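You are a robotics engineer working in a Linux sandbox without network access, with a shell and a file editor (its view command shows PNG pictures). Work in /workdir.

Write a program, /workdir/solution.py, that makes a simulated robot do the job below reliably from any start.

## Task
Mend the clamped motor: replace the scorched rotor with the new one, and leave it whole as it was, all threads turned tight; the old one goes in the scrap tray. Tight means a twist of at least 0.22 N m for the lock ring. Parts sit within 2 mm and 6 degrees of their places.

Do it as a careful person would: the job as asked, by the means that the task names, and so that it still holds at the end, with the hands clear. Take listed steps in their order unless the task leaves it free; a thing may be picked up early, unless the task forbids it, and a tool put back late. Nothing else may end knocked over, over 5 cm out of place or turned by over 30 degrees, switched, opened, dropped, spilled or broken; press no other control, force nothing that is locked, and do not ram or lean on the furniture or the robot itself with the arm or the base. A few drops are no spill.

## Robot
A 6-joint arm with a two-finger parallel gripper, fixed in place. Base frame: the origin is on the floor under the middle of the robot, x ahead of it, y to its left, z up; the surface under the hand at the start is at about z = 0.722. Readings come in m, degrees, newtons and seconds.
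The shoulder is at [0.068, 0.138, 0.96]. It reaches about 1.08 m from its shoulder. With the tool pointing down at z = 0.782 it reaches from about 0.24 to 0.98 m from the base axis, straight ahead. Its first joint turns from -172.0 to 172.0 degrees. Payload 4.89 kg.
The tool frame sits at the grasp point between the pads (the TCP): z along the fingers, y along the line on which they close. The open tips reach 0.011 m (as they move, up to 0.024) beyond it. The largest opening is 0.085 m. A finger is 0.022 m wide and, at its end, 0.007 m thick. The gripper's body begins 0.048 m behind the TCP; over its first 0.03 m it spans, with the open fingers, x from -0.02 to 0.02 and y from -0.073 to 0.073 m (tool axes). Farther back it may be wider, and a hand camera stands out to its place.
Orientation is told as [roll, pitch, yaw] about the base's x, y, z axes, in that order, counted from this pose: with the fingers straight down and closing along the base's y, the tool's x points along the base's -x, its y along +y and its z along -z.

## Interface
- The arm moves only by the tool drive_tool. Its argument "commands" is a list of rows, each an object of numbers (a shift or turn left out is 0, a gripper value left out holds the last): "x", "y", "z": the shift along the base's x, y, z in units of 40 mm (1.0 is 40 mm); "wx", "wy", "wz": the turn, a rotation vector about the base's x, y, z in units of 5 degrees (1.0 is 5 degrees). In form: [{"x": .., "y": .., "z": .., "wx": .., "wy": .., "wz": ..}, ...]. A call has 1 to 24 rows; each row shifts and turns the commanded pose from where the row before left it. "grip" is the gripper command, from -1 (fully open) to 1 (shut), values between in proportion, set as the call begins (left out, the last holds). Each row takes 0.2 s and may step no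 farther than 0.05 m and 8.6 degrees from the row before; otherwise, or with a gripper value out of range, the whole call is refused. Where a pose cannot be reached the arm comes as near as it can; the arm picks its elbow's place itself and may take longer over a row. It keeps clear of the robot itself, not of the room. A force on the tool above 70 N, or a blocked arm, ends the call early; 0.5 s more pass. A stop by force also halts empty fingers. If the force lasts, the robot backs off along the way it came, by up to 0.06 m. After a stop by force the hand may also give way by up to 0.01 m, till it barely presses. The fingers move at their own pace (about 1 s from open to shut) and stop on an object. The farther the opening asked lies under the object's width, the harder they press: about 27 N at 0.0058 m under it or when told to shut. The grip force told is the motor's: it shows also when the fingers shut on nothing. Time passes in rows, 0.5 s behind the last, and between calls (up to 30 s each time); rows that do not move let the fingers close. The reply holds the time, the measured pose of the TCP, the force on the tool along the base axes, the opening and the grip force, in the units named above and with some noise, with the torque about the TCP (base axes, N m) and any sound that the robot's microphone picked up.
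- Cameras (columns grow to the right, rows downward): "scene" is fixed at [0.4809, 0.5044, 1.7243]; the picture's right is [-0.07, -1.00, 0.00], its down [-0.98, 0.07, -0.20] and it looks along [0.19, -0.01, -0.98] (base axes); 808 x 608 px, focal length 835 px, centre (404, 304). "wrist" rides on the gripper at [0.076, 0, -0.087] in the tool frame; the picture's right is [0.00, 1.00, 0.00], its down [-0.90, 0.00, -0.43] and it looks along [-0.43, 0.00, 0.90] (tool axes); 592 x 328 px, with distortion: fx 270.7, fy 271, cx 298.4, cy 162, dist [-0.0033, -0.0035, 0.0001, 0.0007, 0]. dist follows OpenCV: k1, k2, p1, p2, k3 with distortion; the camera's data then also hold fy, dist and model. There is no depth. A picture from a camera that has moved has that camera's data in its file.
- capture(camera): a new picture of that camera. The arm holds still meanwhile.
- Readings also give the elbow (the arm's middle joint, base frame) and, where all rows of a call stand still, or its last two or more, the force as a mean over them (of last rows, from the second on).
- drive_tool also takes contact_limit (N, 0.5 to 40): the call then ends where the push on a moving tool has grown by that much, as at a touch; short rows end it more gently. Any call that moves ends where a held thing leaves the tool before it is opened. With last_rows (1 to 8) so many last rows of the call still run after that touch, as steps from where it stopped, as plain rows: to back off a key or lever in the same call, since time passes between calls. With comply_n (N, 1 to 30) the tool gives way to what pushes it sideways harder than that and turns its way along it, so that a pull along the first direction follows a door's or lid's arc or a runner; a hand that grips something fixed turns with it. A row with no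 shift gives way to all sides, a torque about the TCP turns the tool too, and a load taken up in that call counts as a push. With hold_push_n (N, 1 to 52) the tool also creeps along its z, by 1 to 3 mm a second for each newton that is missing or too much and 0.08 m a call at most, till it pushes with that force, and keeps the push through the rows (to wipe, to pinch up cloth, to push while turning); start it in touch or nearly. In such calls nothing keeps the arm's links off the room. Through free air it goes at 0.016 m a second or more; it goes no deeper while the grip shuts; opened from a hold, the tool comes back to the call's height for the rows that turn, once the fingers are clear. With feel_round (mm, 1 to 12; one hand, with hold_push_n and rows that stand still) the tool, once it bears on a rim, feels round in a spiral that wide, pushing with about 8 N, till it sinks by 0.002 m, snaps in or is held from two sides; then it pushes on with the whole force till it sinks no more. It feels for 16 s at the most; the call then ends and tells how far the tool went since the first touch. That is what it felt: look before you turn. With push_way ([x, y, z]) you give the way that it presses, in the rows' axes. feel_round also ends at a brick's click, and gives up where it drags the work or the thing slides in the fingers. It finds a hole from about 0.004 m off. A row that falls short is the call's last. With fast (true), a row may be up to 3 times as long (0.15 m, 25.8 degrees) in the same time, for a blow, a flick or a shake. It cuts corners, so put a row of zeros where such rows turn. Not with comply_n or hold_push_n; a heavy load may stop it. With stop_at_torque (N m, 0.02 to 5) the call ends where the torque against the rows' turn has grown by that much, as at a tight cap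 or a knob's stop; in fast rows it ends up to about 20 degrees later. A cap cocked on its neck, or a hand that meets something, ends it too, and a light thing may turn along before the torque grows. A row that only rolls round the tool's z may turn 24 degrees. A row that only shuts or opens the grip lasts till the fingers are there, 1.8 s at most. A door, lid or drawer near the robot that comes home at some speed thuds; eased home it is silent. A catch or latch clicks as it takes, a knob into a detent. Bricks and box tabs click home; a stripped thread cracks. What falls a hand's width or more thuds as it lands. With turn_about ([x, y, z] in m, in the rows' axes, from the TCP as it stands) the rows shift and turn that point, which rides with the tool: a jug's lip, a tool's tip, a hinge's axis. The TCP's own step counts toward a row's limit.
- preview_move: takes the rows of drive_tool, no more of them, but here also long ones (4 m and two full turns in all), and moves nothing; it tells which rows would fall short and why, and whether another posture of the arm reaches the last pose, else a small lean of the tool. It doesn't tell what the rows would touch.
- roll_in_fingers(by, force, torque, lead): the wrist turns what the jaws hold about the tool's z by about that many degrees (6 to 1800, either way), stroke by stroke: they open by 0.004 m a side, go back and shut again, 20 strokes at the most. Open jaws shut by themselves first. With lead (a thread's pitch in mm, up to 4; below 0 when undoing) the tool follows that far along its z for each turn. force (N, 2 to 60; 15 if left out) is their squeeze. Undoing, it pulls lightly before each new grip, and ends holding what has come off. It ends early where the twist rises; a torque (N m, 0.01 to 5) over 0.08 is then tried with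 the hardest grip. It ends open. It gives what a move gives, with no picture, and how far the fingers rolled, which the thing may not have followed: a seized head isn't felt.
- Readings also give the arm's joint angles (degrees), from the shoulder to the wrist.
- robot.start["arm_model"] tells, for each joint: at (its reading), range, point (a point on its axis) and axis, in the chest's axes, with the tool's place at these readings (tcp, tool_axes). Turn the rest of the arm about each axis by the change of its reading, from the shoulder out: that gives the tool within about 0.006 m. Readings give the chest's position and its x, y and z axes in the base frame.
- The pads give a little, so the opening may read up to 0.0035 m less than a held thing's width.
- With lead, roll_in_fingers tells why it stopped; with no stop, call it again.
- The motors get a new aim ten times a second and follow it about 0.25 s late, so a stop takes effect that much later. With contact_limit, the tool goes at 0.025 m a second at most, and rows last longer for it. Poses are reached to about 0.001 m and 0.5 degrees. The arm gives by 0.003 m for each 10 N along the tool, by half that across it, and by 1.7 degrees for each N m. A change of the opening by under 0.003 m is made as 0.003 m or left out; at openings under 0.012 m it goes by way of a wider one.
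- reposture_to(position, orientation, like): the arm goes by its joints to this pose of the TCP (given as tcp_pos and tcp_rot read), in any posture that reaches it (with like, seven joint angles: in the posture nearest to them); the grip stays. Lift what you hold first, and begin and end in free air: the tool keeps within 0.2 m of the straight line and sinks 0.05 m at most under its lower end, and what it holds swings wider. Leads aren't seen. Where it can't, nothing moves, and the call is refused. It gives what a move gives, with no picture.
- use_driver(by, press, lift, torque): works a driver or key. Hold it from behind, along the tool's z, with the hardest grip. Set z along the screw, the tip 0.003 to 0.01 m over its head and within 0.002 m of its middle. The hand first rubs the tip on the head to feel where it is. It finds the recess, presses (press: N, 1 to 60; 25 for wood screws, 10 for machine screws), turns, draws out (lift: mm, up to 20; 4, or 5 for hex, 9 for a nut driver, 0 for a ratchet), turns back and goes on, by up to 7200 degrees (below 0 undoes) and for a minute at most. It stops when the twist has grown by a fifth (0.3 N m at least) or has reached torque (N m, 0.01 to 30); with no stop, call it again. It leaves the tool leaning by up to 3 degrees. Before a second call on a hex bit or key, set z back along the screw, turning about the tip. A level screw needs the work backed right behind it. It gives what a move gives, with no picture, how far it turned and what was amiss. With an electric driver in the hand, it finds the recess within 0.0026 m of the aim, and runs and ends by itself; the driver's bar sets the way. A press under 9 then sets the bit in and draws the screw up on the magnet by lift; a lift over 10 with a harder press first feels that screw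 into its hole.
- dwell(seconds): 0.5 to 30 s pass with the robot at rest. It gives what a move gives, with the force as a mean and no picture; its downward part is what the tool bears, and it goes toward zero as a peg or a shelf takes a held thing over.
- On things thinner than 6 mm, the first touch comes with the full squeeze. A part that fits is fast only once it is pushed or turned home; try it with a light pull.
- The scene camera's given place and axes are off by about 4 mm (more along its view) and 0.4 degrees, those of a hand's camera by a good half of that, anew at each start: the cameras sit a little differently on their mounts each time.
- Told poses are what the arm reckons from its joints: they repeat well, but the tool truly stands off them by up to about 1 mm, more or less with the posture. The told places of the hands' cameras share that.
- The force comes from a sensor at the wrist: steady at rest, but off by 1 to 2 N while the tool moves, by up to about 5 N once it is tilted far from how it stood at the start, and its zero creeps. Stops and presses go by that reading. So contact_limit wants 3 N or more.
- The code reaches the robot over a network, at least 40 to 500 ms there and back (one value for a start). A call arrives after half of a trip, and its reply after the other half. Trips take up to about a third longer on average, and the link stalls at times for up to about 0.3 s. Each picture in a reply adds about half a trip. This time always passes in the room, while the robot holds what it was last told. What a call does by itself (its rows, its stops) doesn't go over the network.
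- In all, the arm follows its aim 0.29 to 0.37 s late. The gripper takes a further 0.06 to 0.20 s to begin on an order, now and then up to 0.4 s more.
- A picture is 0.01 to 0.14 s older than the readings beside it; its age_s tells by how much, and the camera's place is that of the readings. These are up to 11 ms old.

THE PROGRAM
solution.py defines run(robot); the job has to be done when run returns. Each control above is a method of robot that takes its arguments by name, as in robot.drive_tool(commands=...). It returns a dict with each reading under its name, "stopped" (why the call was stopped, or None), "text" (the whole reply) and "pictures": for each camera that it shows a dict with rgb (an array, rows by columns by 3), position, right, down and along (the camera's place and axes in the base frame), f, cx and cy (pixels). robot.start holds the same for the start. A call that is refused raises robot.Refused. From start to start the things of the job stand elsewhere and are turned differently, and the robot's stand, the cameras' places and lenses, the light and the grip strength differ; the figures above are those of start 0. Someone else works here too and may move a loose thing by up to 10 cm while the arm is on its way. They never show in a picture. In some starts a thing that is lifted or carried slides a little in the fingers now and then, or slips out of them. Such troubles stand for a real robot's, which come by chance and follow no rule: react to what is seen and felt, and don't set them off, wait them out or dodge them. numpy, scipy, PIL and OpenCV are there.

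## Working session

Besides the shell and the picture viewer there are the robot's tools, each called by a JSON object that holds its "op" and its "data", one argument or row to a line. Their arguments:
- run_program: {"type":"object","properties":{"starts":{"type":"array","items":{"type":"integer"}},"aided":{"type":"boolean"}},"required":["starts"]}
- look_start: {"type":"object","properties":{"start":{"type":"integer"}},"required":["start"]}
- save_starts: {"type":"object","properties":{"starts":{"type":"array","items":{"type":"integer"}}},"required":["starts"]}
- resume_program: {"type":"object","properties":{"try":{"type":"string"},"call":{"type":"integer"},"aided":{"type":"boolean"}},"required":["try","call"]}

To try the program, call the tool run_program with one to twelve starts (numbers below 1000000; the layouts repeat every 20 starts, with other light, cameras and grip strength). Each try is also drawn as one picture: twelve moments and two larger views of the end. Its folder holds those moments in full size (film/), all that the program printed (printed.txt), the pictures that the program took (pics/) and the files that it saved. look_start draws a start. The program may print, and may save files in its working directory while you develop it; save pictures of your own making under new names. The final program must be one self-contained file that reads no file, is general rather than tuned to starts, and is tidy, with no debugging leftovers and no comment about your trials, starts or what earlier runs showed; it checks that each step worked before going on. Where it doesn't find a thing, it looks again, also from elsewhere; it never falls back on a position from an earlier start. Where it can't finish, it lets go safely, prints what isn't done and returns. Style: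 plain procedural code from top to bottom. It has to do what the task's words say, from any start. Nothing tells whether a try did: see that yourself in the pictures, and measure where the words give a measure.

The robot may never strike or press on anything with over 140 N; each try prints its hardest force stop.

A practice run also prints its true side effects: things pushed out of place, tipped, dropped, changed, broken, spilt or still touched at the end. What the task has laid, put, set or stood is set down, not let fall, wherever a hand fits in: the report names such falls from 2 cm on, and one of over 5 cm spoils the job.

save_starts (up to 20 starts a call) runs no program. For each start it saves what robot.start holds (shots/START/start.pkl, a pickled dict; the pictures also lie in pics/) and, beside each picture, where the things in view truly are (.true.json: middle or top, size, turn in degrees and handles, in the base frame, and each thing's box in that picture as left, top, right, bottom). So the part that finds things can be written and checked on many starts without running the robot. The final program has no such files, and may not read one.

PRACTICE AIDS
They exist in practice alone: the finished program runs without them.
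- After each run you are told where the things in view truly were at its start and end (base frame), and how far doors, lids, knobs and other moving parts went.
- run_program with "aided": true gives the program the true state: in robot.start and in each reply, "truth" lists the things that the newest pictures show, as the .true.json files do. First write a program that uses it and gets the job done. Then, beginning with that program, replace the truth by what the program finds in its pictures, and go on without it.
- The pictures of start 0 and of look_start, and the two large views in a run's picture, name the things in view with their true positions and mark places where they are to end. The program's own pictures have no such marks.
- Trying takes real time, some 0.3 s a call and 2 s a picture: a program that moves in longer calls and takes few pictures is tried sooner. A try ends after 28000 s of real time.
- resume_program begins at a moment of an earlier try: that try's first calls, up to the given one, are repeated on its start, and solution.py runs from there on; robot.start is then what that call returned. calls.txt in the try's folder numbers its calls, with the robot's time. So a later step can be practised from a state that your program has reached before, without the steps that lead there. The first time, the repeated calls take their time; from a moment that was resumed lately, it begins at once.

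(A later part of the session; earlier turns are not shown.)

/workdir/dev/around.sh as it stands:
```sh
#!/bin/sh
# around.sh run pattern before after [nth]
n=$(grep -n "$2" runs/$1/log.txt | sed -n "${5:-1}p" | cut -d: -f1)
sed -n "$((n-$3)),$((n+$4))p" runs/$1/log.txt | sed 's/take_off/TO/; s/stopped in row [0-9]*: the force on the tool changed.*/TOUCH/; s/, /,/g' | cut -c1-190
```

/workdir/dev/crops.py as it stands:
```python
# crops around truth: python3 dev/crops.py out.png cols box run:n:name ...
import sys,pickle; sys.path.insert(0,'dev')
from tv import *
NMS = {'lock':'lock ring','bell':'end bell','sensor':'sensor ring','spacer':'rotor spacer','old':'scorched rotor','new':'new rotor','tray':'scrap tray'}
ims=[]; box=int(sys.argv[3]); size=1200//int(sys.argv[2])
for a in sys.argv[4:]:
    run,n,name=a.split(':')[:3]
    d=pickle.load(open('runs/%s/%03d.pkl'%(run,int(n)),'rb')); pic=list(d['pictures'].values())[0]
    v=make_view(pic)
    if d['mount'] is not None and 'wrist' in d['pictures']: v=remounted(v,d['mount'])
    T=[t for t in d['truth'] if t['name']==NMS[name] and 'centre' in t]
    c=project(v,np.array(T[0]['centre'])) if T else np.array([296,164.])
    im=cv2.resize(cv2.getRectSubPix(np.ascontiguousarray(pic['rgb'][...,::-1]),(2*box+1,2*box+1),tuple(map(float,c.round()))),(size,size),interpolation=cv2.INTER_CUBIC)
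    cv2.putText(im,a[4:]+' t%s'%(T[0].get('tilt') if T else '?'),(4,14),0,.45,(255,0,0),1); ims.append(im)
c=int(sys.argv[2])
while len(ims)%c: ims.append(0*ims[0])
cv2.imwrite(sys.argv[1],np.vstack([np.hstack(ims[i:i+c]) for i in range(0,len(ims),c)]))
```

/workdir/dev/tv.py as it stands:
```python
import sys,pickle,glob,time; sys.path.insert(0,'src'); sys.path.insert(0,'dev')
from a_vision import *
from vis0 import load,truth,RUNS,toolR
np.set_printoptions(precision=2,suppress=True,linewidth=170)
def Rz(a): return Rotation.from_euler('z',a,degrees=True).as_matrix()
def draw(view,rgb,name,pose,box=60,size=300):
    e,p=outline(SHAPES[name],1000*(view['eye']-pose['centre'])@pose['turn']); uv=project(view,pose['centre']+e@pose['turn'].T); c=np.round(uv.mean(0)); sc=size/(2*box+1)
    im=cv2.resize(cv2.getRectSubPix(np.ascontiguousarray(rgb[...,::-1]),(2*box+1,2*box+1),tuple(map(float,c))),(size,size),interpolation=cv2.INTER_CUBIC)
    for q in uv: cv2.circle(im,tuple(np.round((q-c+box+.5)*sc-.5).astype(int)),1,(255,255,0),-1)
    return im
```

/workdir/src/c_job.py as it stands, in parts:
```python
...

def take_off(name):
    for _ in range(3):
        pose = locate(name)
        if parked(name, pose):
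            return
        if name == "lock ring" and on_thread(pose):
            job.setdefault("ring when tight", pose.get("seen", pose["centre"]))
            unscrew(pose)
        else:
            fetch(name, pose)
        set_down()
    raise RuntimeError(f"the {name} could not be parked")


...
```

```bash
cd /workdir; dev/around.sh 023_start13 "RES inspect lock ring" 0 32 | cut -c1-165; echo; dev/around.sh 023_start12 "PRINT Trouble trying to take off the end bell: the end bell slipped" 12 2 2 | cut -c1-170; python3 dev/crops.py /tmp/s.png 4 45 023_start12:40:sensor 023_start12:41:sensor 023_start14:46:spacer 023_start14:47:spacer 023_start14:76:spacer 023_start14:77:spacer 023_start13:14:lock 023_start15:54:old
```

```text
    RES inspect lock ring [0.6343,0.3999,0.8037] yaw/tilt [0.0,0.0] edge 1.52 col 0.80 true [([0.635,0.4,0.802],0)]
55 TO/locate/confirm/set_gap t=193 [0.6341,0.4,0.9095] [-0.3,-0.1,0.0] F [-0.3,-0.1,0.0] gap 0.0665  
57 TO/locate/confirm/travel/move t=194 [0.6343,0.4001,0.8538] [-0.3,-0.1,0.0] F [0.0,0.0,0.2] gap 0.0665  
  PIC 15 wrist TO/locate/confirm/look
    FIT confirm lock ring edge 1.55 col 0.74 [0.6343,0.3996,0.8037] tilt 0.0 err [-0.7,-0.4,1.7] ttilt 0
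59 TO/unscrew/reach_round_ring/set_gap t=196 [0.6341,0.4,0.8537] [-0.2,-0.1,0.0] F [0.1,0.2,0.3] gap 0.0665  
61 TO/unscrew/reach_round_ring/travel/move t=197 [0.6339,0.4,0.8527] [-0.3,-0.1,0.0] F [0.1,0.1,0.3] gap 0.0665  
62 TO/unscrew/reach_round_ring/feel_to/move t=200 [0.6339,0.4001,0.8182] [-0.3,-0.1,0.0] F [-0.2,0.2,0.4] gap 0.0665  
63 TO/unscrew/roll t=266 [0.6333,0.3996,0.8261] [-0.6,0.1,179.2] F [-0.2,0.1,-0.1] gap 0.0648  ['fingers rolled: -721.0']
64 TO/unscrew/roll t=292 [0.634,0.3991,0.8327] [0.6,-0.8,16.1] F [0.4,0.1,0.1] gap 0.0367 the grip shut on nothing ['fingers rolled: -17.0']
65 TO/unscrew/roll t=364 [0.6348,0.3993,0.8369] [-0.9,0.5,175.9] F [0.0,0.0,-0.2] gap 0.0547  ['fingers rolled: -880.0']
66 TO/unscrew/roll t=432 [0.634,0.3993,0.8406] [-0.8,0.4,175.6] F [-0.1,0.0,0.0] gap 0.0547  ['fingers rolled: -720.0']
PRINT Trouble trying to take off the lock ring: the lock ring does not come off.
67 let_go/set_gap t=433 [0.634,0.3993,0.8406] [-0.8,0.4,175.6] F [-0.2,0.1,0.1] gap 0.0689  
68 let_go/rise/move t=435 [0.6343,0.3993,0.8871] [0.0,0.2,175.6] F [0.1,0.0,-0.5] gap 0.0689  
69 TO/locate/search/set_gap t=436 [0.6343,0.3994,0.8871] [0.0,0.2,175.6] F [-0.1,0.0,-0.3] gap 0.0847  
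72 TO/locate/search/inspect/travel/move t=440 [0.6337,0.3995,0.9093] [0.1,0.1,90.1] F [0.2,0.4,-0.3] gap 0.0847  
  PIC 16 wrist TO/locate/search/inspect/look
76 TO/locate/search/inspect/travel/move t=444 [0.6342,0.3994,0.9094] [-0.1,0.1,0.1] F [-0.2,-0.1,-0.4] gap 0.0847  
  PIC 17 wrist TO/locate/search/inspect/look
    FIT anyhow lock ring edge 1.11 col 0.55 [0.6368,0.4045,0.7755] tilt 24.9 err [1.8,4.5,-26.5] ttilt 0
    FIT anyhow lock ring edge 1.09 col 0.57 [0.6367,0.4036,0.7744] tilt 28.5 err [1.7,3.6,-27.6] ttilt 0
    FIT anyhow lock ring edge 1.10 col 0.55 [0.6375,0.4017,0.7772] tilt 19.1 err [2.5,1.7,-24.8] ttilt 0
    FIT anyhow lock ring edge 1.09 col 0.58 [0.6408,0.4039,0.7733] tilt 27.9 err [5.8,3.9,-28.7] ttilt 0
    FIT anyhow lock ring edge 1.11 col 0.60 [0.6399,0.4043,0.7767] tilt 25.9 err [4.9,4.3,-25.3] ttilt 0
    FIT anyhow lock ring edge 1.06 col 0.47 [0.6382,0.4073,0.7691] tilt 26.5 err [3.2,7.3,-32.9] ttilt 0
    FIT anyhow lock ring edge 1.09 col 0.59 [0.6372,0.4048,0.7762] tilt 28.6 err [2.2,4.8,-25.8] ttilt 0
    FIT anyhow lock ring edge 1.14 col 0.43 [0.6393,0.4021,0.7724] tilt 111.6 err [4.3,2.1,-29.6] ttilt 0
    FIT anyhow lock ring edge 0.88 col 0.49 [0.6304,0.3947,0.7745] tilt 63.4 err [-4.6,-5.3,-27.5] ttilt 0
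    FIT anyhow lock ring edge 0.86 col 0.47 [0.6304,0.3956,0.7711] tilt 63.4 err [-4.6,-4.4,-30.9] ttilt 0
    FIT anyhow lock ring edge 1.03 col 0.49 [0.6384,0.4012,0.7726] tilt 74.1 err [3.4,1.2,-29.4] ttilt 0
    FIT anyhow lock ring edge 1.02 col 0.52 [0.6411,0.4066,0.7733] tilt 106.9 err [6.1,6.6,-28.7] ttilt 0
    FIT anyhow lock ring edge 1.04 col 0.49 [0.6423,0.4059,0.7711] tilt 112.5 err [7.3,5.9,-30.9] ttilt 0

    RES inspect end bell [0.5283,0.4853,0.742] yaw/tilt [-89.0,97.0] edge 1.60 col 0.56 true [([0.529,0.487,0.741],97)]
  PRE would fall short: row 7,8,9,10,11,12,13 (row 7: joint 6 at its end (1 is at the shoulder); short by 0.00
106 TO/fetch/turn_up/pick/set_gap t=313 [0.5291,0.486,0.8519] [-0.2,-0.1,0.1] F [0.6,-0.4,0.3] gap 0.0512  
108 TO/fetch/turn_up/pick/travel/move t=318 [0.5291,0.4759,0.7903] [0.2,-30.0,90.4] F [0.1,1.0,0.6] gap 0.0512  
109 TO/fetch/turn_up/pick/feel_to/move t=322 [0.5293,0.4762,0.7549] [0.2,-29.9,90.3] F [0.3,0.8,0.0] gap 0.0512  
110 TO/fetch/turn_up/pick/set_gap t=324 [0.5293,0.4762,0.7552] [0.2,-29.9,90.3] F [0.2,0.5,0.1] gap 0.0411  
  PIC 23 wrist TO/fetch/turn_up/pick/take_hold/held_pose/look
    FIT held_pose end bell edge 2.12 col 0.99 [0.5295,0.4852,0.7419] tilt 97.4 err [0.5,-1.8,0.9] ttilt 97
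    RES held_pose () [0.0002,-7.5399]
112 TO/fetch/turn_up/pick/lift/rise/move t=326 [0.5291,0.4762,0.7753] [0.2,-29.9,90.3] F [0.0,0.8,0.0] gap 0.0411  
115 TO/fetch/turn_up/set_down/travel/move t=332 [0.5355,0.4995,0.783] [-0.1,60.1,90.2] F [2.5,-1.2,-0.4] gap 0.0364  
116 TO/fetch/turn_up/set_down/travel/move/check_still_held/set_gap t=334 [0.5355,0.4994,0.783] [-0.1,60.1,90.2] F [2.2,-1.5,-0.7] gap 0.0364  
PRINT Trouble trying to take off the end bell: the end bell slipped.
117 let_go/set_gap t=335 [0.5355,0.4995,0.783] [-0.1,60.1,90.2] F [2.2,-1.2,-0.4] gap 0.0508  
118 let_go/rise/move t=338 [0.5357,0.4995,0.8872] [-0.1,60.0,90.3] F [2.7,-1.1,-0.7] gap 0.0508  
```

View /tmp/s.png

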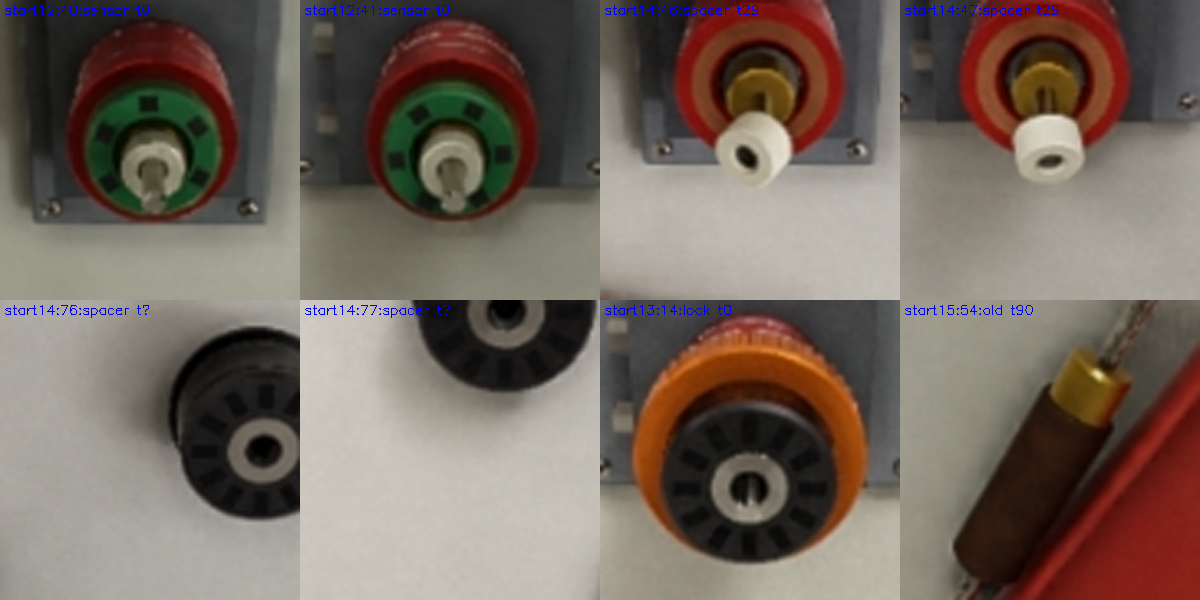

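```bash
cd /workdir; grep -v "FIT anyhow\|FIT at_rest" runs/023_start13/log.txt > /tmp/l.txt; n=$(grep -n "RES inspect lock ring" /tmp/l.txt | sed -n 2p | cut -d: -f1); sed -n "$((n+4)),$((n+24))p" /tmp/l.txt | sed 's/take_off/TO/; s/, /,/g' | cut -c1-190; grep -h "unscrew/roll" runs/023_start1[0-2]/log.txt | sed 's/take_off/TO/; s/, /,/g'| cut -c1-220; grep -h "screw_on/roll" runs/023_start1[1-2]/log.txt | sed 's/, /,/g'| cut -c1-220; grep -h "blocked" runs/023_start17/log.txt | head -2 | cut -c1-300
```

```text
    FIT confirm lock ring edge 1.43 col 0.74 [0.6345,0.3995,0.8036] tilt 0.0 err [-0.5,-0.5,1.6] ttilt 0
82 TO/unscrew/reach_round_ring/set_gap t=460 [0.6347,0.3995,0.8529] [-0.1,0.1,0.2] F [0.3,0.0,0.4] gap 0.066  
84 TO/unscrew/reach_round_ring/travel/move t=462 [0.6347,0.3995,0.8529] [-0.1,0.1,0.2] F [0.3,-0.3,-0.1] gap 0.066  
85 TO/unscrew/reach_round_ring/feel_to/move t=465 [0.634,0.3995,0.8181] [-0.1,0.1,0.2] F [-0.2,0.3,0.2] gap 0.066  
86 TO/unscrew/roll t=530 [0.632,0.4004,0.8261] [0.1,-0.3,167.5] F [0.2,-0.1,0.0] gap 0.0653  ['fingers rolled: -711.0']
87 TO/unscrew/roll t=568 [0.6353,0.4002,0.8322] [0.0,0.1,56.7] F [0.1,-0.1,-0.1] gap 0.0365 the grip shut on nothing ['fingers rolled: -108.0']
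88 TO/unscrew/roll t=610 [0.6348,0.3993,0.8381] [0.3,0.3,176.3] F [-0.1,0.0,-0.6] gap 0.0365 it has come off its thread and is still held ['fingers rolled: -480.0']
  PIC 19 wrist TO/unscrew/take_hold/held_pose/look
    FIT held_pose lock ring edge 1.10 col 0.41 [0.6395,0.3996,0.8213] tilt 10.5 err [4.5,-0.4,17.3] ttilt 0
    RES held_pose () [0.0046,-10.5401]
90 TO/unscrew/lift/feel_to/move t=614 [0.6347,0.3998,0.882] [0.3,0.3,176.3] F [-0.2,-0.1,-1.0] gap 0.0365  
91 TO/unscrew/move t=620 [0.6351,0.4003,0.8819] [-0.1,0.1,13.7] F [0.0,0.0,-0.7] gap 0.0365  
92 TO/unscrew/move t=621 [0.6347,0.3996,0.8822] [-0.1,0.1,0.1] F [-0.2,0.0,-0.3] gap 0.0365  
95 TO/set_down/travel/move t=623 [0.5225,0.3999,0.7863] [0.0,0.5,0.1] F [-0.1,0.2,-0.2] gap 0.0365  
96 TO/set_down/feel_to/move t=626 [0.5226,0.3997,0.7597] [0.0,0.4,0.1] F [-0.3,0.0,0.4] gap 0.0365 stopped in row 12: the force on the tool changed by as much as was ask 
99 TO/set_down/travel/move t=630 [0.5215,0.2997,0.7861] [0.0,0.4,0.1] F [-0.2,0.0,-0.4] gap 0.0365  
100 TO/set_down/feel_to/move t=632 [0.5218,0.3001,0.7598] [0.0,0.4,0.1] F [-0.1,-0.1,0.1] gap 0.0365 stopped in row 11: the force on the tool changed by as much as was ask 
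103 TO/set_down/travel/move t=636 [0.4842,0.4871,0.7863] [0.2,0.2,-0.4] F [-0.1,0.0,-0.4] gap 0.0365  
104 TO/set_down/feel_to/move t=639 [0.4845,0.4872,0.7598] [0.1,0.2,-0.4] F [-0.1,0.1,1.1] gap 0.0365 stopped in row 12: the force on the tool changed by as much as was ask 
105 TO/set_down/release/set_gap t=641 [0.4845,0.4872,0.7597] [0.1,0.3,-0.4] F [-0.2,0.1,0.4] gap 0.0509  
106 TO/set_down/release/rise/move t=642 [0.4842,0.4869,0.7951] [0.1,0.2,-0.4] F [-0.4,-0.1,-0.1] gap 0.0509  
41 TO/unscrew/roll t=125 [0.7859,0.2993,0.8175] [-0.1,-0.3,160.2] F [0.0,0.0,-0.7] gap 0.0646  ['fingers rolled: -880.0']
42 TO/unscrew/roll t=157 [0.7852,0.2998,0.8241] [0.2,-0.2,160.3] F [0.5,0.1,-0.6] gap 0.0518 it has come off its thread and is still held ['fingers rolled: -360.0']
37 TO/unscrew/roll t=112 [0.635,0.4496,0.8171] [-0.2,-0.4,179.7] F [-0.5,-1.2,-0.7] gap 0.0649  ['fingers rolled: -900.0']
38 TO/unscrew/roll t=145 [0.6359,0.4495,0.8233] [0.4,-0.5,179.4] F [0.0,-0.4,-1.0] gap 0.0519 it has come off its thread and is still held ['fingers rolled: -360.0']
32 TO/unscrew/roll t=121 [0.6848,0.4001,0.8185] [-0.3,-0.6,169.2] F [0.1,0.4,1.1] gap 0.0653  ['fingers rolled: -890.0']
33 TO/unscrew/roll t=154 [0.6853,0.4005,0.8248] [0.2,-0.6,168.9] F [0.9,-0.2,-0.2] gap 0.052 it has come off its thread and is still held ['fingers rolled: -360.0']
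365 screw_on/roll t=629 [0.635,0.4495,0.8165] [0.5,-0.6,-119.3] F [0.5,0.1,0.4] gap 0.0649  ['fingers rolled: 1020.0']
366 screw_on/roll t=654 [0.6352,0.4495,0.8167] [-0.1,-0.6,-32.0] F [0.0,0.7,0.0] gap 0.0651 the twist at the wrist rose to the torque asked for ['fingers rolled: 79.0']
484 screw_on/roll t=1080 [0.6853,0.4005,0.816] [-0.3,0.3,-129.8] F [0.2,0.1,0.1] gap 0.0653  ['fingers rolled: 1030.0']
485 screw_on/roll t=1114 [0.6848,0.4,0.8173] [0.2,-0.1,49.7] F [0.3,0.0,-0.3] gap 0.0656 the twist at the wrist rose to the torque asked for ['fingers rolled: 181.0']
220 put_on/fetch/pick_lying_rotor/pick/feel_to/move t=408 [0.7114, -0.0767, 0.7695] [-0.1, 60.5, 175.4] F [1.6, -0.5, -1.5] gap 0.0303 stopped in row 12: the arm was blocked (forearm on something outside); 
PRINT Trouble trying to put in the new rotor: the arm did not get there (stopped in row 12: the arm was blocked (forearm on something outside); the commanded pose is now the measured one).
```

```bash
cd /workdir && wc -l src/*.py dev/tail.py && cat src/a_vision.py
```

```text
  302 src/a_vision.py
  431 src/b_motion.py
  498 src/c_job.py
   69 dev/tail.py
 1300 total
"""Mend the clamped motor.

The lock ring, end bell, sensor ring and spacer are taken off and parked on the table, the
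scorched rotor is laid in the scrap tray, the new rotor goes in, the parts go back in reverse
order and the ring is turned tight.  Things are found by their colour and measured by fitting
their outlines to the pictures.  Lengths are in m and angles in degrees, unless noted.
"""
from itertools import chain, islice

import cv2
import numpy as np
from scipy.optimize import least_squares
from scipy.spatial.transform import Rotation

TABLE = 0.722
BENCH_MIDDLE = np.array([0.68, 0.25, TABLE])
UP = np.array([0.0, 0.0, 1.0])
UPRIGHT = np.eye(3)

# Shapes, in mm about the thing's own axis and middle (a rotor's middle is its brass collar).
#   solids: (inner radius, outer radius, bottom, top)     rims: (radius, height) of round edges
#   paint: (colour, radius, height)                       blob: (colour, radius) as seen from afar
ROTOR = dict(
    solids=[(0, 2.5, 6, 32.5), (0, 7.9, -6, 6), (0, 9.8, -56, -6), (0, 2.5, -71.5, -56)],
    rims=[(7.8, 6), (2.5, 32.2), (9.3, -5.6), (2.5, 6.8), (9.7, -55.6)],
    blob=("brass", 9))
COLLAR = [("brass", 7.2, height) for height in (-3, 0, 4)]
SHAPES = {
    "motor": dict(
        solids=[(0, 3.3, 0, 13), (0, 18.5, -24, 0), (0, 25.7, -32, -17), (0, 21, -60, -32)],
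        rims=[(7.9, 0.2), (18.4, -1.1), (25.2, -16.9), (25.7, -31.8)],
        paint=[("orange", 22.5, -17), ("pale", 6, 0), ("black", 13, 0)], blob=("orange", 26)),
    "lock ring": dict(
        solids=[(21.3, 25.7, -7.5, 7.5), (19, 25.7, 5, 7.5)],
        rims=[(25.2, 7.1), (19.1, 7.3), (25.7, -7.2), (21.3, -7.4)],
        paint=[("orange", 22.3, 7.5), ("orange", 25.7, 1), ("orange", 23.5, -7.5)],
        blob=("orange", 26)),
    "end bell": dict(
        solids=[(3.5, 18.5, -12, 12), (3.5, 20.9, -12, -9)],
        rims=[(8, 12.2), (18.3, 10.8), (20.5, -11.5), (4, 12.2), (20.8, -9.2)],
        paint=[("black", 13, 12), ("pale", 6, 12), ("dark", 18.5, 2), ("dark", 19.5, -12)],
        blob=("black", 21)),
    "sensor ring": dict(
        solids=[(8.3, 15.7, -4.5, 4.5)],
        rims=[(15.6, 4), (8.5, 4), (15.4, -4.1), (8.6, -3.7)],
        paint=[("green", 9.8, 4.5), ("green", 15.7, 1), ("green", 12.5, -4.5)], blob=("green", 16)),
    "spacer": dict(
        solids=[(2.6, 6.8, -4, 4)],
        rims=[(6.8, 4), (2.55, 3.7), (6.7, -3.9), (2.55, -3.9)],
        paint=[("cream", 4.8, 4), ("cream", 6.8, 0), ("cream", 4.8, -4)], blob=("cream", 8)),
    "old rotor": dict(ROTOR, paint=COLLAR + [("brown", 8.6, height) for height in (-14, -32, -48)]),
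    "new rotor": dict(ROTOR, paint=COLLAR + [("steel", 8.6, height) for height in (-14, -32, -48)]),
    "rotor top": dict(
        solids=ROTOR["solids"][:2], rims=[(7.8, 6), (7.9, -5.8), (2.5, 32.2), (2.5, 6.8)],
        paint=[("brass", 5.5, 4.9)], blob=("brass", 9)),
    "tray": dict(box=(69.5, 44.5, 12), blob=("red", 55)),
    "clamp": dict(box=(41, 55, 3), blob=("steel", 50)),
}

# The loose parts, in m.  width: across the pads; foot: from the middle down to the lower end;
# radius: height of the middle when it lies on its side; depth: how far the fingertips reach past
# the middle; seat: height of the middle over the table when it is in the motor; play: how far
# above its seat it may come to rest while it is still held; sure: the strength of its edges and
# the share of its colours from which on it counts as seen.
ROTOR_PART = dict(width=0.016, foot=0.0715, radius=0.0098, depth=0.002, seat=0.0815, play=0.025,
                  sure=(0.95, 0.55))
PARTS = {
    "lock ring": dict(width=0.052, foot=0.0075, radius=0.0257, depth=0.006, seat=0.0772,
                      play=0.010, sure=(1.1, 0.5)),
    "end bell": dict(width=0.037, foot=0.012, radius=0.020, depth=0.005, seat=0.090,
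                     play=0.005, sure=(1.3, 0.4)),
    "sensor ring": dict(width=0.0316, foot=0.0045, radius=0.0157, depth=0.0027, seat=0.0825,
                        play=0.005, sure=(1.1, 0.45)),
    "spacer": dict(width=0.014, foot=0.004, radius=0.0068, depth=0.002, seat=0.092,
                   play=0.005, sure=(1.2, 0.6)),
    "old rotor": ROTOR_PART,
    "new rotor": ROTOR_PART,
}
RINGS = ["lock ring", "end bell", "sensor ring", "spacer"]       # from the outside in
BELL_TOP = 0.102                # heights over the table
SHAFT_TOP = 0.114
STAND_SEAT = 0.0755
ROTOR_MIDDLE = 0.0195           # from a rotor's collar to the middle of its length

# Ranges of hue, saturation and brightness, with the table taken as white.
COLOURS = {
    "red": (-15, 11, 0.5, 1, 0.15, 9), "orange": (14, 33, 0.55, 1, 0.2, 9),
    "brass": (33, 52, 0.5, 1, 0.2, 9), "green": (105, 170, 0.22, 1, 0.1, 9),
    "cream": (25, 80, 0.04, 0.25, 0.35, 9), "pale": (-60, 300, 0, 0.25, 0.3, 9),
    "black": (-60, 300, 0, 0.45, 0, 0.22), "dark": (-60, 300, 0, 0.45, 0, 0.4),
    "brown": (2, 45, 0.25, 0.8, 0.07, 0.5),
    "steel": (-60, 300, 0, 0.2, 0.25, 0.82), "bare": (-60, 300, 0, 0.12, 0.6, 9),
}


# ---------------------------------------------------------------- seeing

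def make_view(picture):
    """A picture made ready for measuring: its camera, its slopes and its colour masks."""
    lens = np.array([[picture["f"], 0, picture["cx"]],
                     [0, picture.get("fy", picture["f"]), picture["cy"]], [0, 0, 1.0]])
    rgb = np.asarray(picture["rgb"], np.float32)
    if picture.get("dist") is not None:
        maps = cv2.initUndistortRectifyMap(lens, np.array(picture["dist"], float), None, lens,
                                           rgb.shape[1::-1], cv2.CV_32FC1)
        rgb = cv2.remap(rgb, *maps, cv2.INTER_LINEAR, borderMode=cv2.BORDER_REPLICATE)
    smooth = cv2.GaussianBlur(np.sqrt(rgb + 10), (0, 0), 0.7)
    slopes = np.dstack([np.gradient(smooth, axis=1), np.gradient(smooth, axis=0)])
    grey = rgb[::4, ::4].reshape(-1, 3)
    grey = grey[grey.min(1) >= 0.7 * grey.max(1)]
    white = np.median(grey[grey.sum(1) >= np.percentile(grey.sum(1), 40)], axis=0)
    hue, sat, value = cv2.split(cv2.cvtColor(cv2.GaussianBlur(rgb, (0, 0), 0.8) / white,
                                             cv2.COLOR_RGB2HSV))
    hue = (hue + 60) % 360 - 60
    masks = {name: ((hue >= h0) & (hue <= h1) & (sat >= s0) & (sat <= s1)
                    & (value >= v0) & (value <= v1)).astype(np.float32)
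             for name, (h0, h1, s0, s1, v0, v1) in COLOURS.items()}
    return dict(lens=lens, slopes=slopes, masks=masks, brightness=value,
                eye=np.array(picture["position"], float),
                axes=np.array([picture["right"], picture["down"], picture["along"]], float))


def remounted(view, mount):
    """The view with its camera shifted by mount[:3] and turned by mount[3:], in its own axes."""
    return dict(view, eye=view["eye"] + mount[:3] @ view["axes"],
                axes=Rotation.from_rotvec(mount[3:], degrees=True).as_matrix() @ view["axes"])


def project(view, points):
    seen = (points - view["eye"]) @ (view["lens"] @ view["axes"]).T
    return seen[..., :2] / np.maximum(seen[..., 2:], 1e-3)


def sample(image, pixels):
    return cv2.remap(image, pixels.astype(np.float32), None, cv2.INTER_LINEAR)


def circle(radius, height):
    angles = np.linspace(0, 2 * np.pi, 4 * int(np.clip(radius, 6, 16)), endpoint=False)
    return np.column_stack([radius * np.cos(angles), radius * np.sin(angles), height + 0 * angles])


def unhidden(points, solids, eye):
    """Which of a shape's points are not covered by any of its solids but the one they lie in."""
    rays = (eye - points) / np.linalg.norm(eye - points, axis=1, keepdims=True)
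    path = points[:, None] + rays[:, None] * np.array([0, *np.geomspace(1.2, 120, 60)])[:, None]
    radius, height = np.hypot(path[..., 0], path[..., 1]), path[..., 2]
    free = np.ones(len(points), bool)
    for inner, outer, low, high in solids:
        inside = ((radius > (inner + 0.6 if inner else -1)) & (radius < outer - 0.6)
                  & (height > low + 0.5) & (height < high - 0.5))
        free &= inside[:, 0] | ~inside.any(1)
    return free


def outline(shape, eye):
    """Edge points (in runs of four) and coloured points of a shape as seen from eye."""
    if "box" in shape:
        x, y, z = shape["box"]
        edges, inside = [], []
        for side in np.array([[x, 0, 0], [-x, 0, 0], [0, y, 0], [0, -y, 0]]):
            span = np.array([x - 8, y - 8, 0]) * (side == 0)
            line = side + np.linspace(-span, span, 24)
            edges += [line + z * UP] + [line - z * UP] * int(eye @ side > side @ side)
            inside.append(line * 0.9 + z * UP)
        return np.vstack(edges) / 1000, [(shape["blob"][0], np.vstack(inside) / 1000)]
    edges = [circle(*rim) for rim in shape["rims"]]
    for _, outer, low, high in shape["solids"]:
        if high - low > 7 and np.hypot(*eye[:2]) > 2 * outer:
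            for side in (-1, 1):
                angle = np.arctan2(eye[1], eye[0]) + side * np.arccos(outer / np.hypot(*eye[:2]))
                foot = outer * np.array([np.cos(angle), np.sin(angle), 0])
                edges.append(np.linspace(foot + (low + 1) * UP, foot + (high - 1) * UP,
                                         4 * int(1 + (high - low) / 16)))
    edges = np.vstack(edges)
    edges = edges[np.repeat(unhidden(edges, shape["solids"], eye).reshape(-1, 4).all(1), 4)]
    paint = [(colour, circle(radius, height)) for colour, radius, height in shape["paint"]]
    paint = [(colour, ring[unhidden(ring, shape["solids"], eye)] / 1000) for colour, ring in paint]
    return edges / 1000, [(colour, ring) for colour, ring in paint if len(ring)]


def likeness(view, name, centres, turns):
    """For each pose of a thing, how strong its edges are and what share has its colours."""
    edges, paint = outline(SHAPES[name], 1000 * (view["eye"] - centres[0]) @ turns[0])
    if "jaws" in view:
        by_pads = (abs(edges @ turns[0].T @ view["jaws"]) > 0.8) & (edges[:, 2] > -0.02)
        edges = edges[np.repeat(by_pads.reshape(-1, 4).sum(1) < 2, 4)]
    pixels = project(view, centres[:, None] + edges @ turns.transpose(0, 2, 1))
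    slope = sample(view["slopes"], pixels).reshape(len(centres), -1, 4, 6).mean(2)
    along = pixels[:, 3::4] - pixels[:, ::4]
    along /= np.linalg.norm(along, axis=2, keepdims=True) + 1e-9
    across = slope[..., :3] * along[..., 1:] - slope[..., 3:] * along[..., :1]
    hits = [sample(view["masks"][colour],
                   project(view, centres[:, None] + ring @ turns.transpose(0, 2, 1)))
            for colour, ring in paint]
    return (np.log1p(np.linalg.norm(across, axis=2) / 0.3).mean(1),
            np.hstack(hits).mean(1) if hits else np.zeros(len(centres)))


def fit(views, name, centre, turn=UPRIGHT, shifts=(), swings=()):
    """The pose that suits the views best, within the given shifts and rotation vectors."""
    freedom = np.array([[*shift, 0, 0, 0] for shift in shifts]
                       + [[0, 0, 0, *swing] for swing in swings])
    random = np.random.default_rng(0)
    best = np.zeros((1, len(freedom)))
    for spread, count, keep in ((1, 300 * len(freedom) ** 2, 30), (0.25, 600, 12), (0.1, 400, 5),
                                (0.04, 300, 2), (0.015, 200, 1)):
        tries = best[random.integers(len(best), size=count)]
        tries = np.vstack([best, tries + random.uniform(-spread, spread, tries.shape)])
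        steps = tries @ freedom
        centres = centre + steps[:, :3]
        turns = Rotation.from_rotvec(steps[:, 3:], degrees=True).as_matrix() @ turn
        edge, colour = np.mean([likeness(view, name, centres, turns) for view in views], axis=0)
        order = np.argsort(-edge - colour)[:keep]
        best = tries[order]
    i = order[0]
    return dict(centre=centres[i], turn=turns[i], edge=edge[i], colour=colour[i],
                score=edge[i] + colour[i])


def level(reach):
    return [[reach, 0, 0], [0, reach, 0]]


def turned(yaw, tilt=0):
    """Axes that are tilted toward +x and then turned about the vertical."""
    return Rotation.from_euler("yz", [tilt, yaw], degrees=True).as_matrix()


def yaw_and_tilt(pose):
    x, y, z = pose["turn"][:, 2]
    return np.degrees(np.arctan2(y, x)), np.degrees(np.arctan2(np.hypot(x, y), z))


def apart(a, b):
    return np.hypot(a[0] - b[0], a[1] - b[1])


def blobs(view, name, height):
    """Places at this height that show a patch of the thing's colour and size, likeliest first."""
    colour, radius = SHAPES[name]["blob"]
    x, y = np.meshgrid(np.arange(0.2, 1.1, 0.002), np.arange(-0.4, 0.9, 0.002))
    plane = np.dstack([x, y, np.full_like(x, height)])
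    mask = sample(view["masks"][colour], project(view, plane))
    contrast = (cv2.GaussianBlur(mask, (0, 0), radius * 0.45)
                - cv2.GaussianBlur(mask, (0, 0), radius * 0.9))
    peaks = (contrast > 0.04) & (contrast == cv2.dilate(contrast, np.ones((radius, radius))))
    return plane[peaks][np.argsort(-contrast[peaks])]


def best(poses):
    return max(poses, key=lambda pose: pose["score"])


def at_rest(views, name, spot):
    """The likeliest of the ways in which a part can lie on a level floor near a spot of it."""
    part = PARTS[name]
    ways = [(turned(yaw, 97 if name == "end bell" else 90), part["radius"], [20 * UP])
            for yaw in range(0, 360, 30)]
    ways += [(turned(0, tilt), part["foot"], []) for tilt in (0, 180) if name in RINGS]
    return best(fit(views, name, spot + height * UP, turn, level(0.014), swings)
                for turn, height, swings in ways)


def on_axis(views, name, seat):
    """A part that stands upright on its seat, or a little above it."""
    half = PARTS[name]["play"] / 2
    pose = fit(views, "rotor top" if "rotor" in name else name, seat + half * UP,
               shifts=[*level(0.0015), half * UP])
    above = pose["centre"][2] - seat[2]
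    return dict(pose, centre=seat + above * (above > 0.002) * UP)


def anyhow(views, name, centre):
    """The likeliest pose of a part in any attitude, with its middle near centre."""
    high = centre[2] > TABLE + 0.06
    if "rotor" in name:
        name, tilts = ("rotor top", [0]) if high else (name, [90])
    else:
        tilts = [0, 40] if high and name != "spacer" else [0, 40, 90, 140, 180]
    turns = [turned(yaw, tilt) for tilt in tilts
             for yaw in range(0, 360, {0: 360, 90: 30, 180: 360}.get(tilt, 60))]
    poses = [fit(views, name, centre, turn, 0.007 * np.eye(3), 20 * turn.T[:2]) for turn in turns]
    poses = sorted(poses, key=lambda pose: -pose["score"])[:3]
    return best(fit(views, name, pose["centre"], pose["turn"], 0.003 * np.eye(3),
                    8 * pose["turn"].T[:2]) for pose in poses)


def crossing(views, spots):
    """Where the rays through one spot of each view come nearest to each other."""
    rays = [spot - view["eye"] for view, spot in zip(views, spots)]
    across = [np.eye(3) - np.outer(ray, ray) / (ray @ ray) for ray in rays]
    return np.linalg.solve(sum(across), sum(part @ spot for part, spot in zip(across, spots)))


def chips_on_top(views, pose):
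    """Whether the sensor ring's six dark chips are on the face that this pose has for its top."""
    facing = [pose["turn"][:, 2] @ (view["eye"] - pose["centre"]) for view in views]
    view, side = views[np.argmax(np.abs(facing))], np.sign(max(facing, key=abs))
    ring = pose["centre"] + circle(12.5, 4.5 * side) / 1000 @ pose["turn"].T
    waves = abs(np.fft.rfft(sample(view["brightness"], project(view, ring[None]))[0]))
    return (waves[6] / waves[0] > 0.3 * max(map(abs, facing))) == (side > 0)
```

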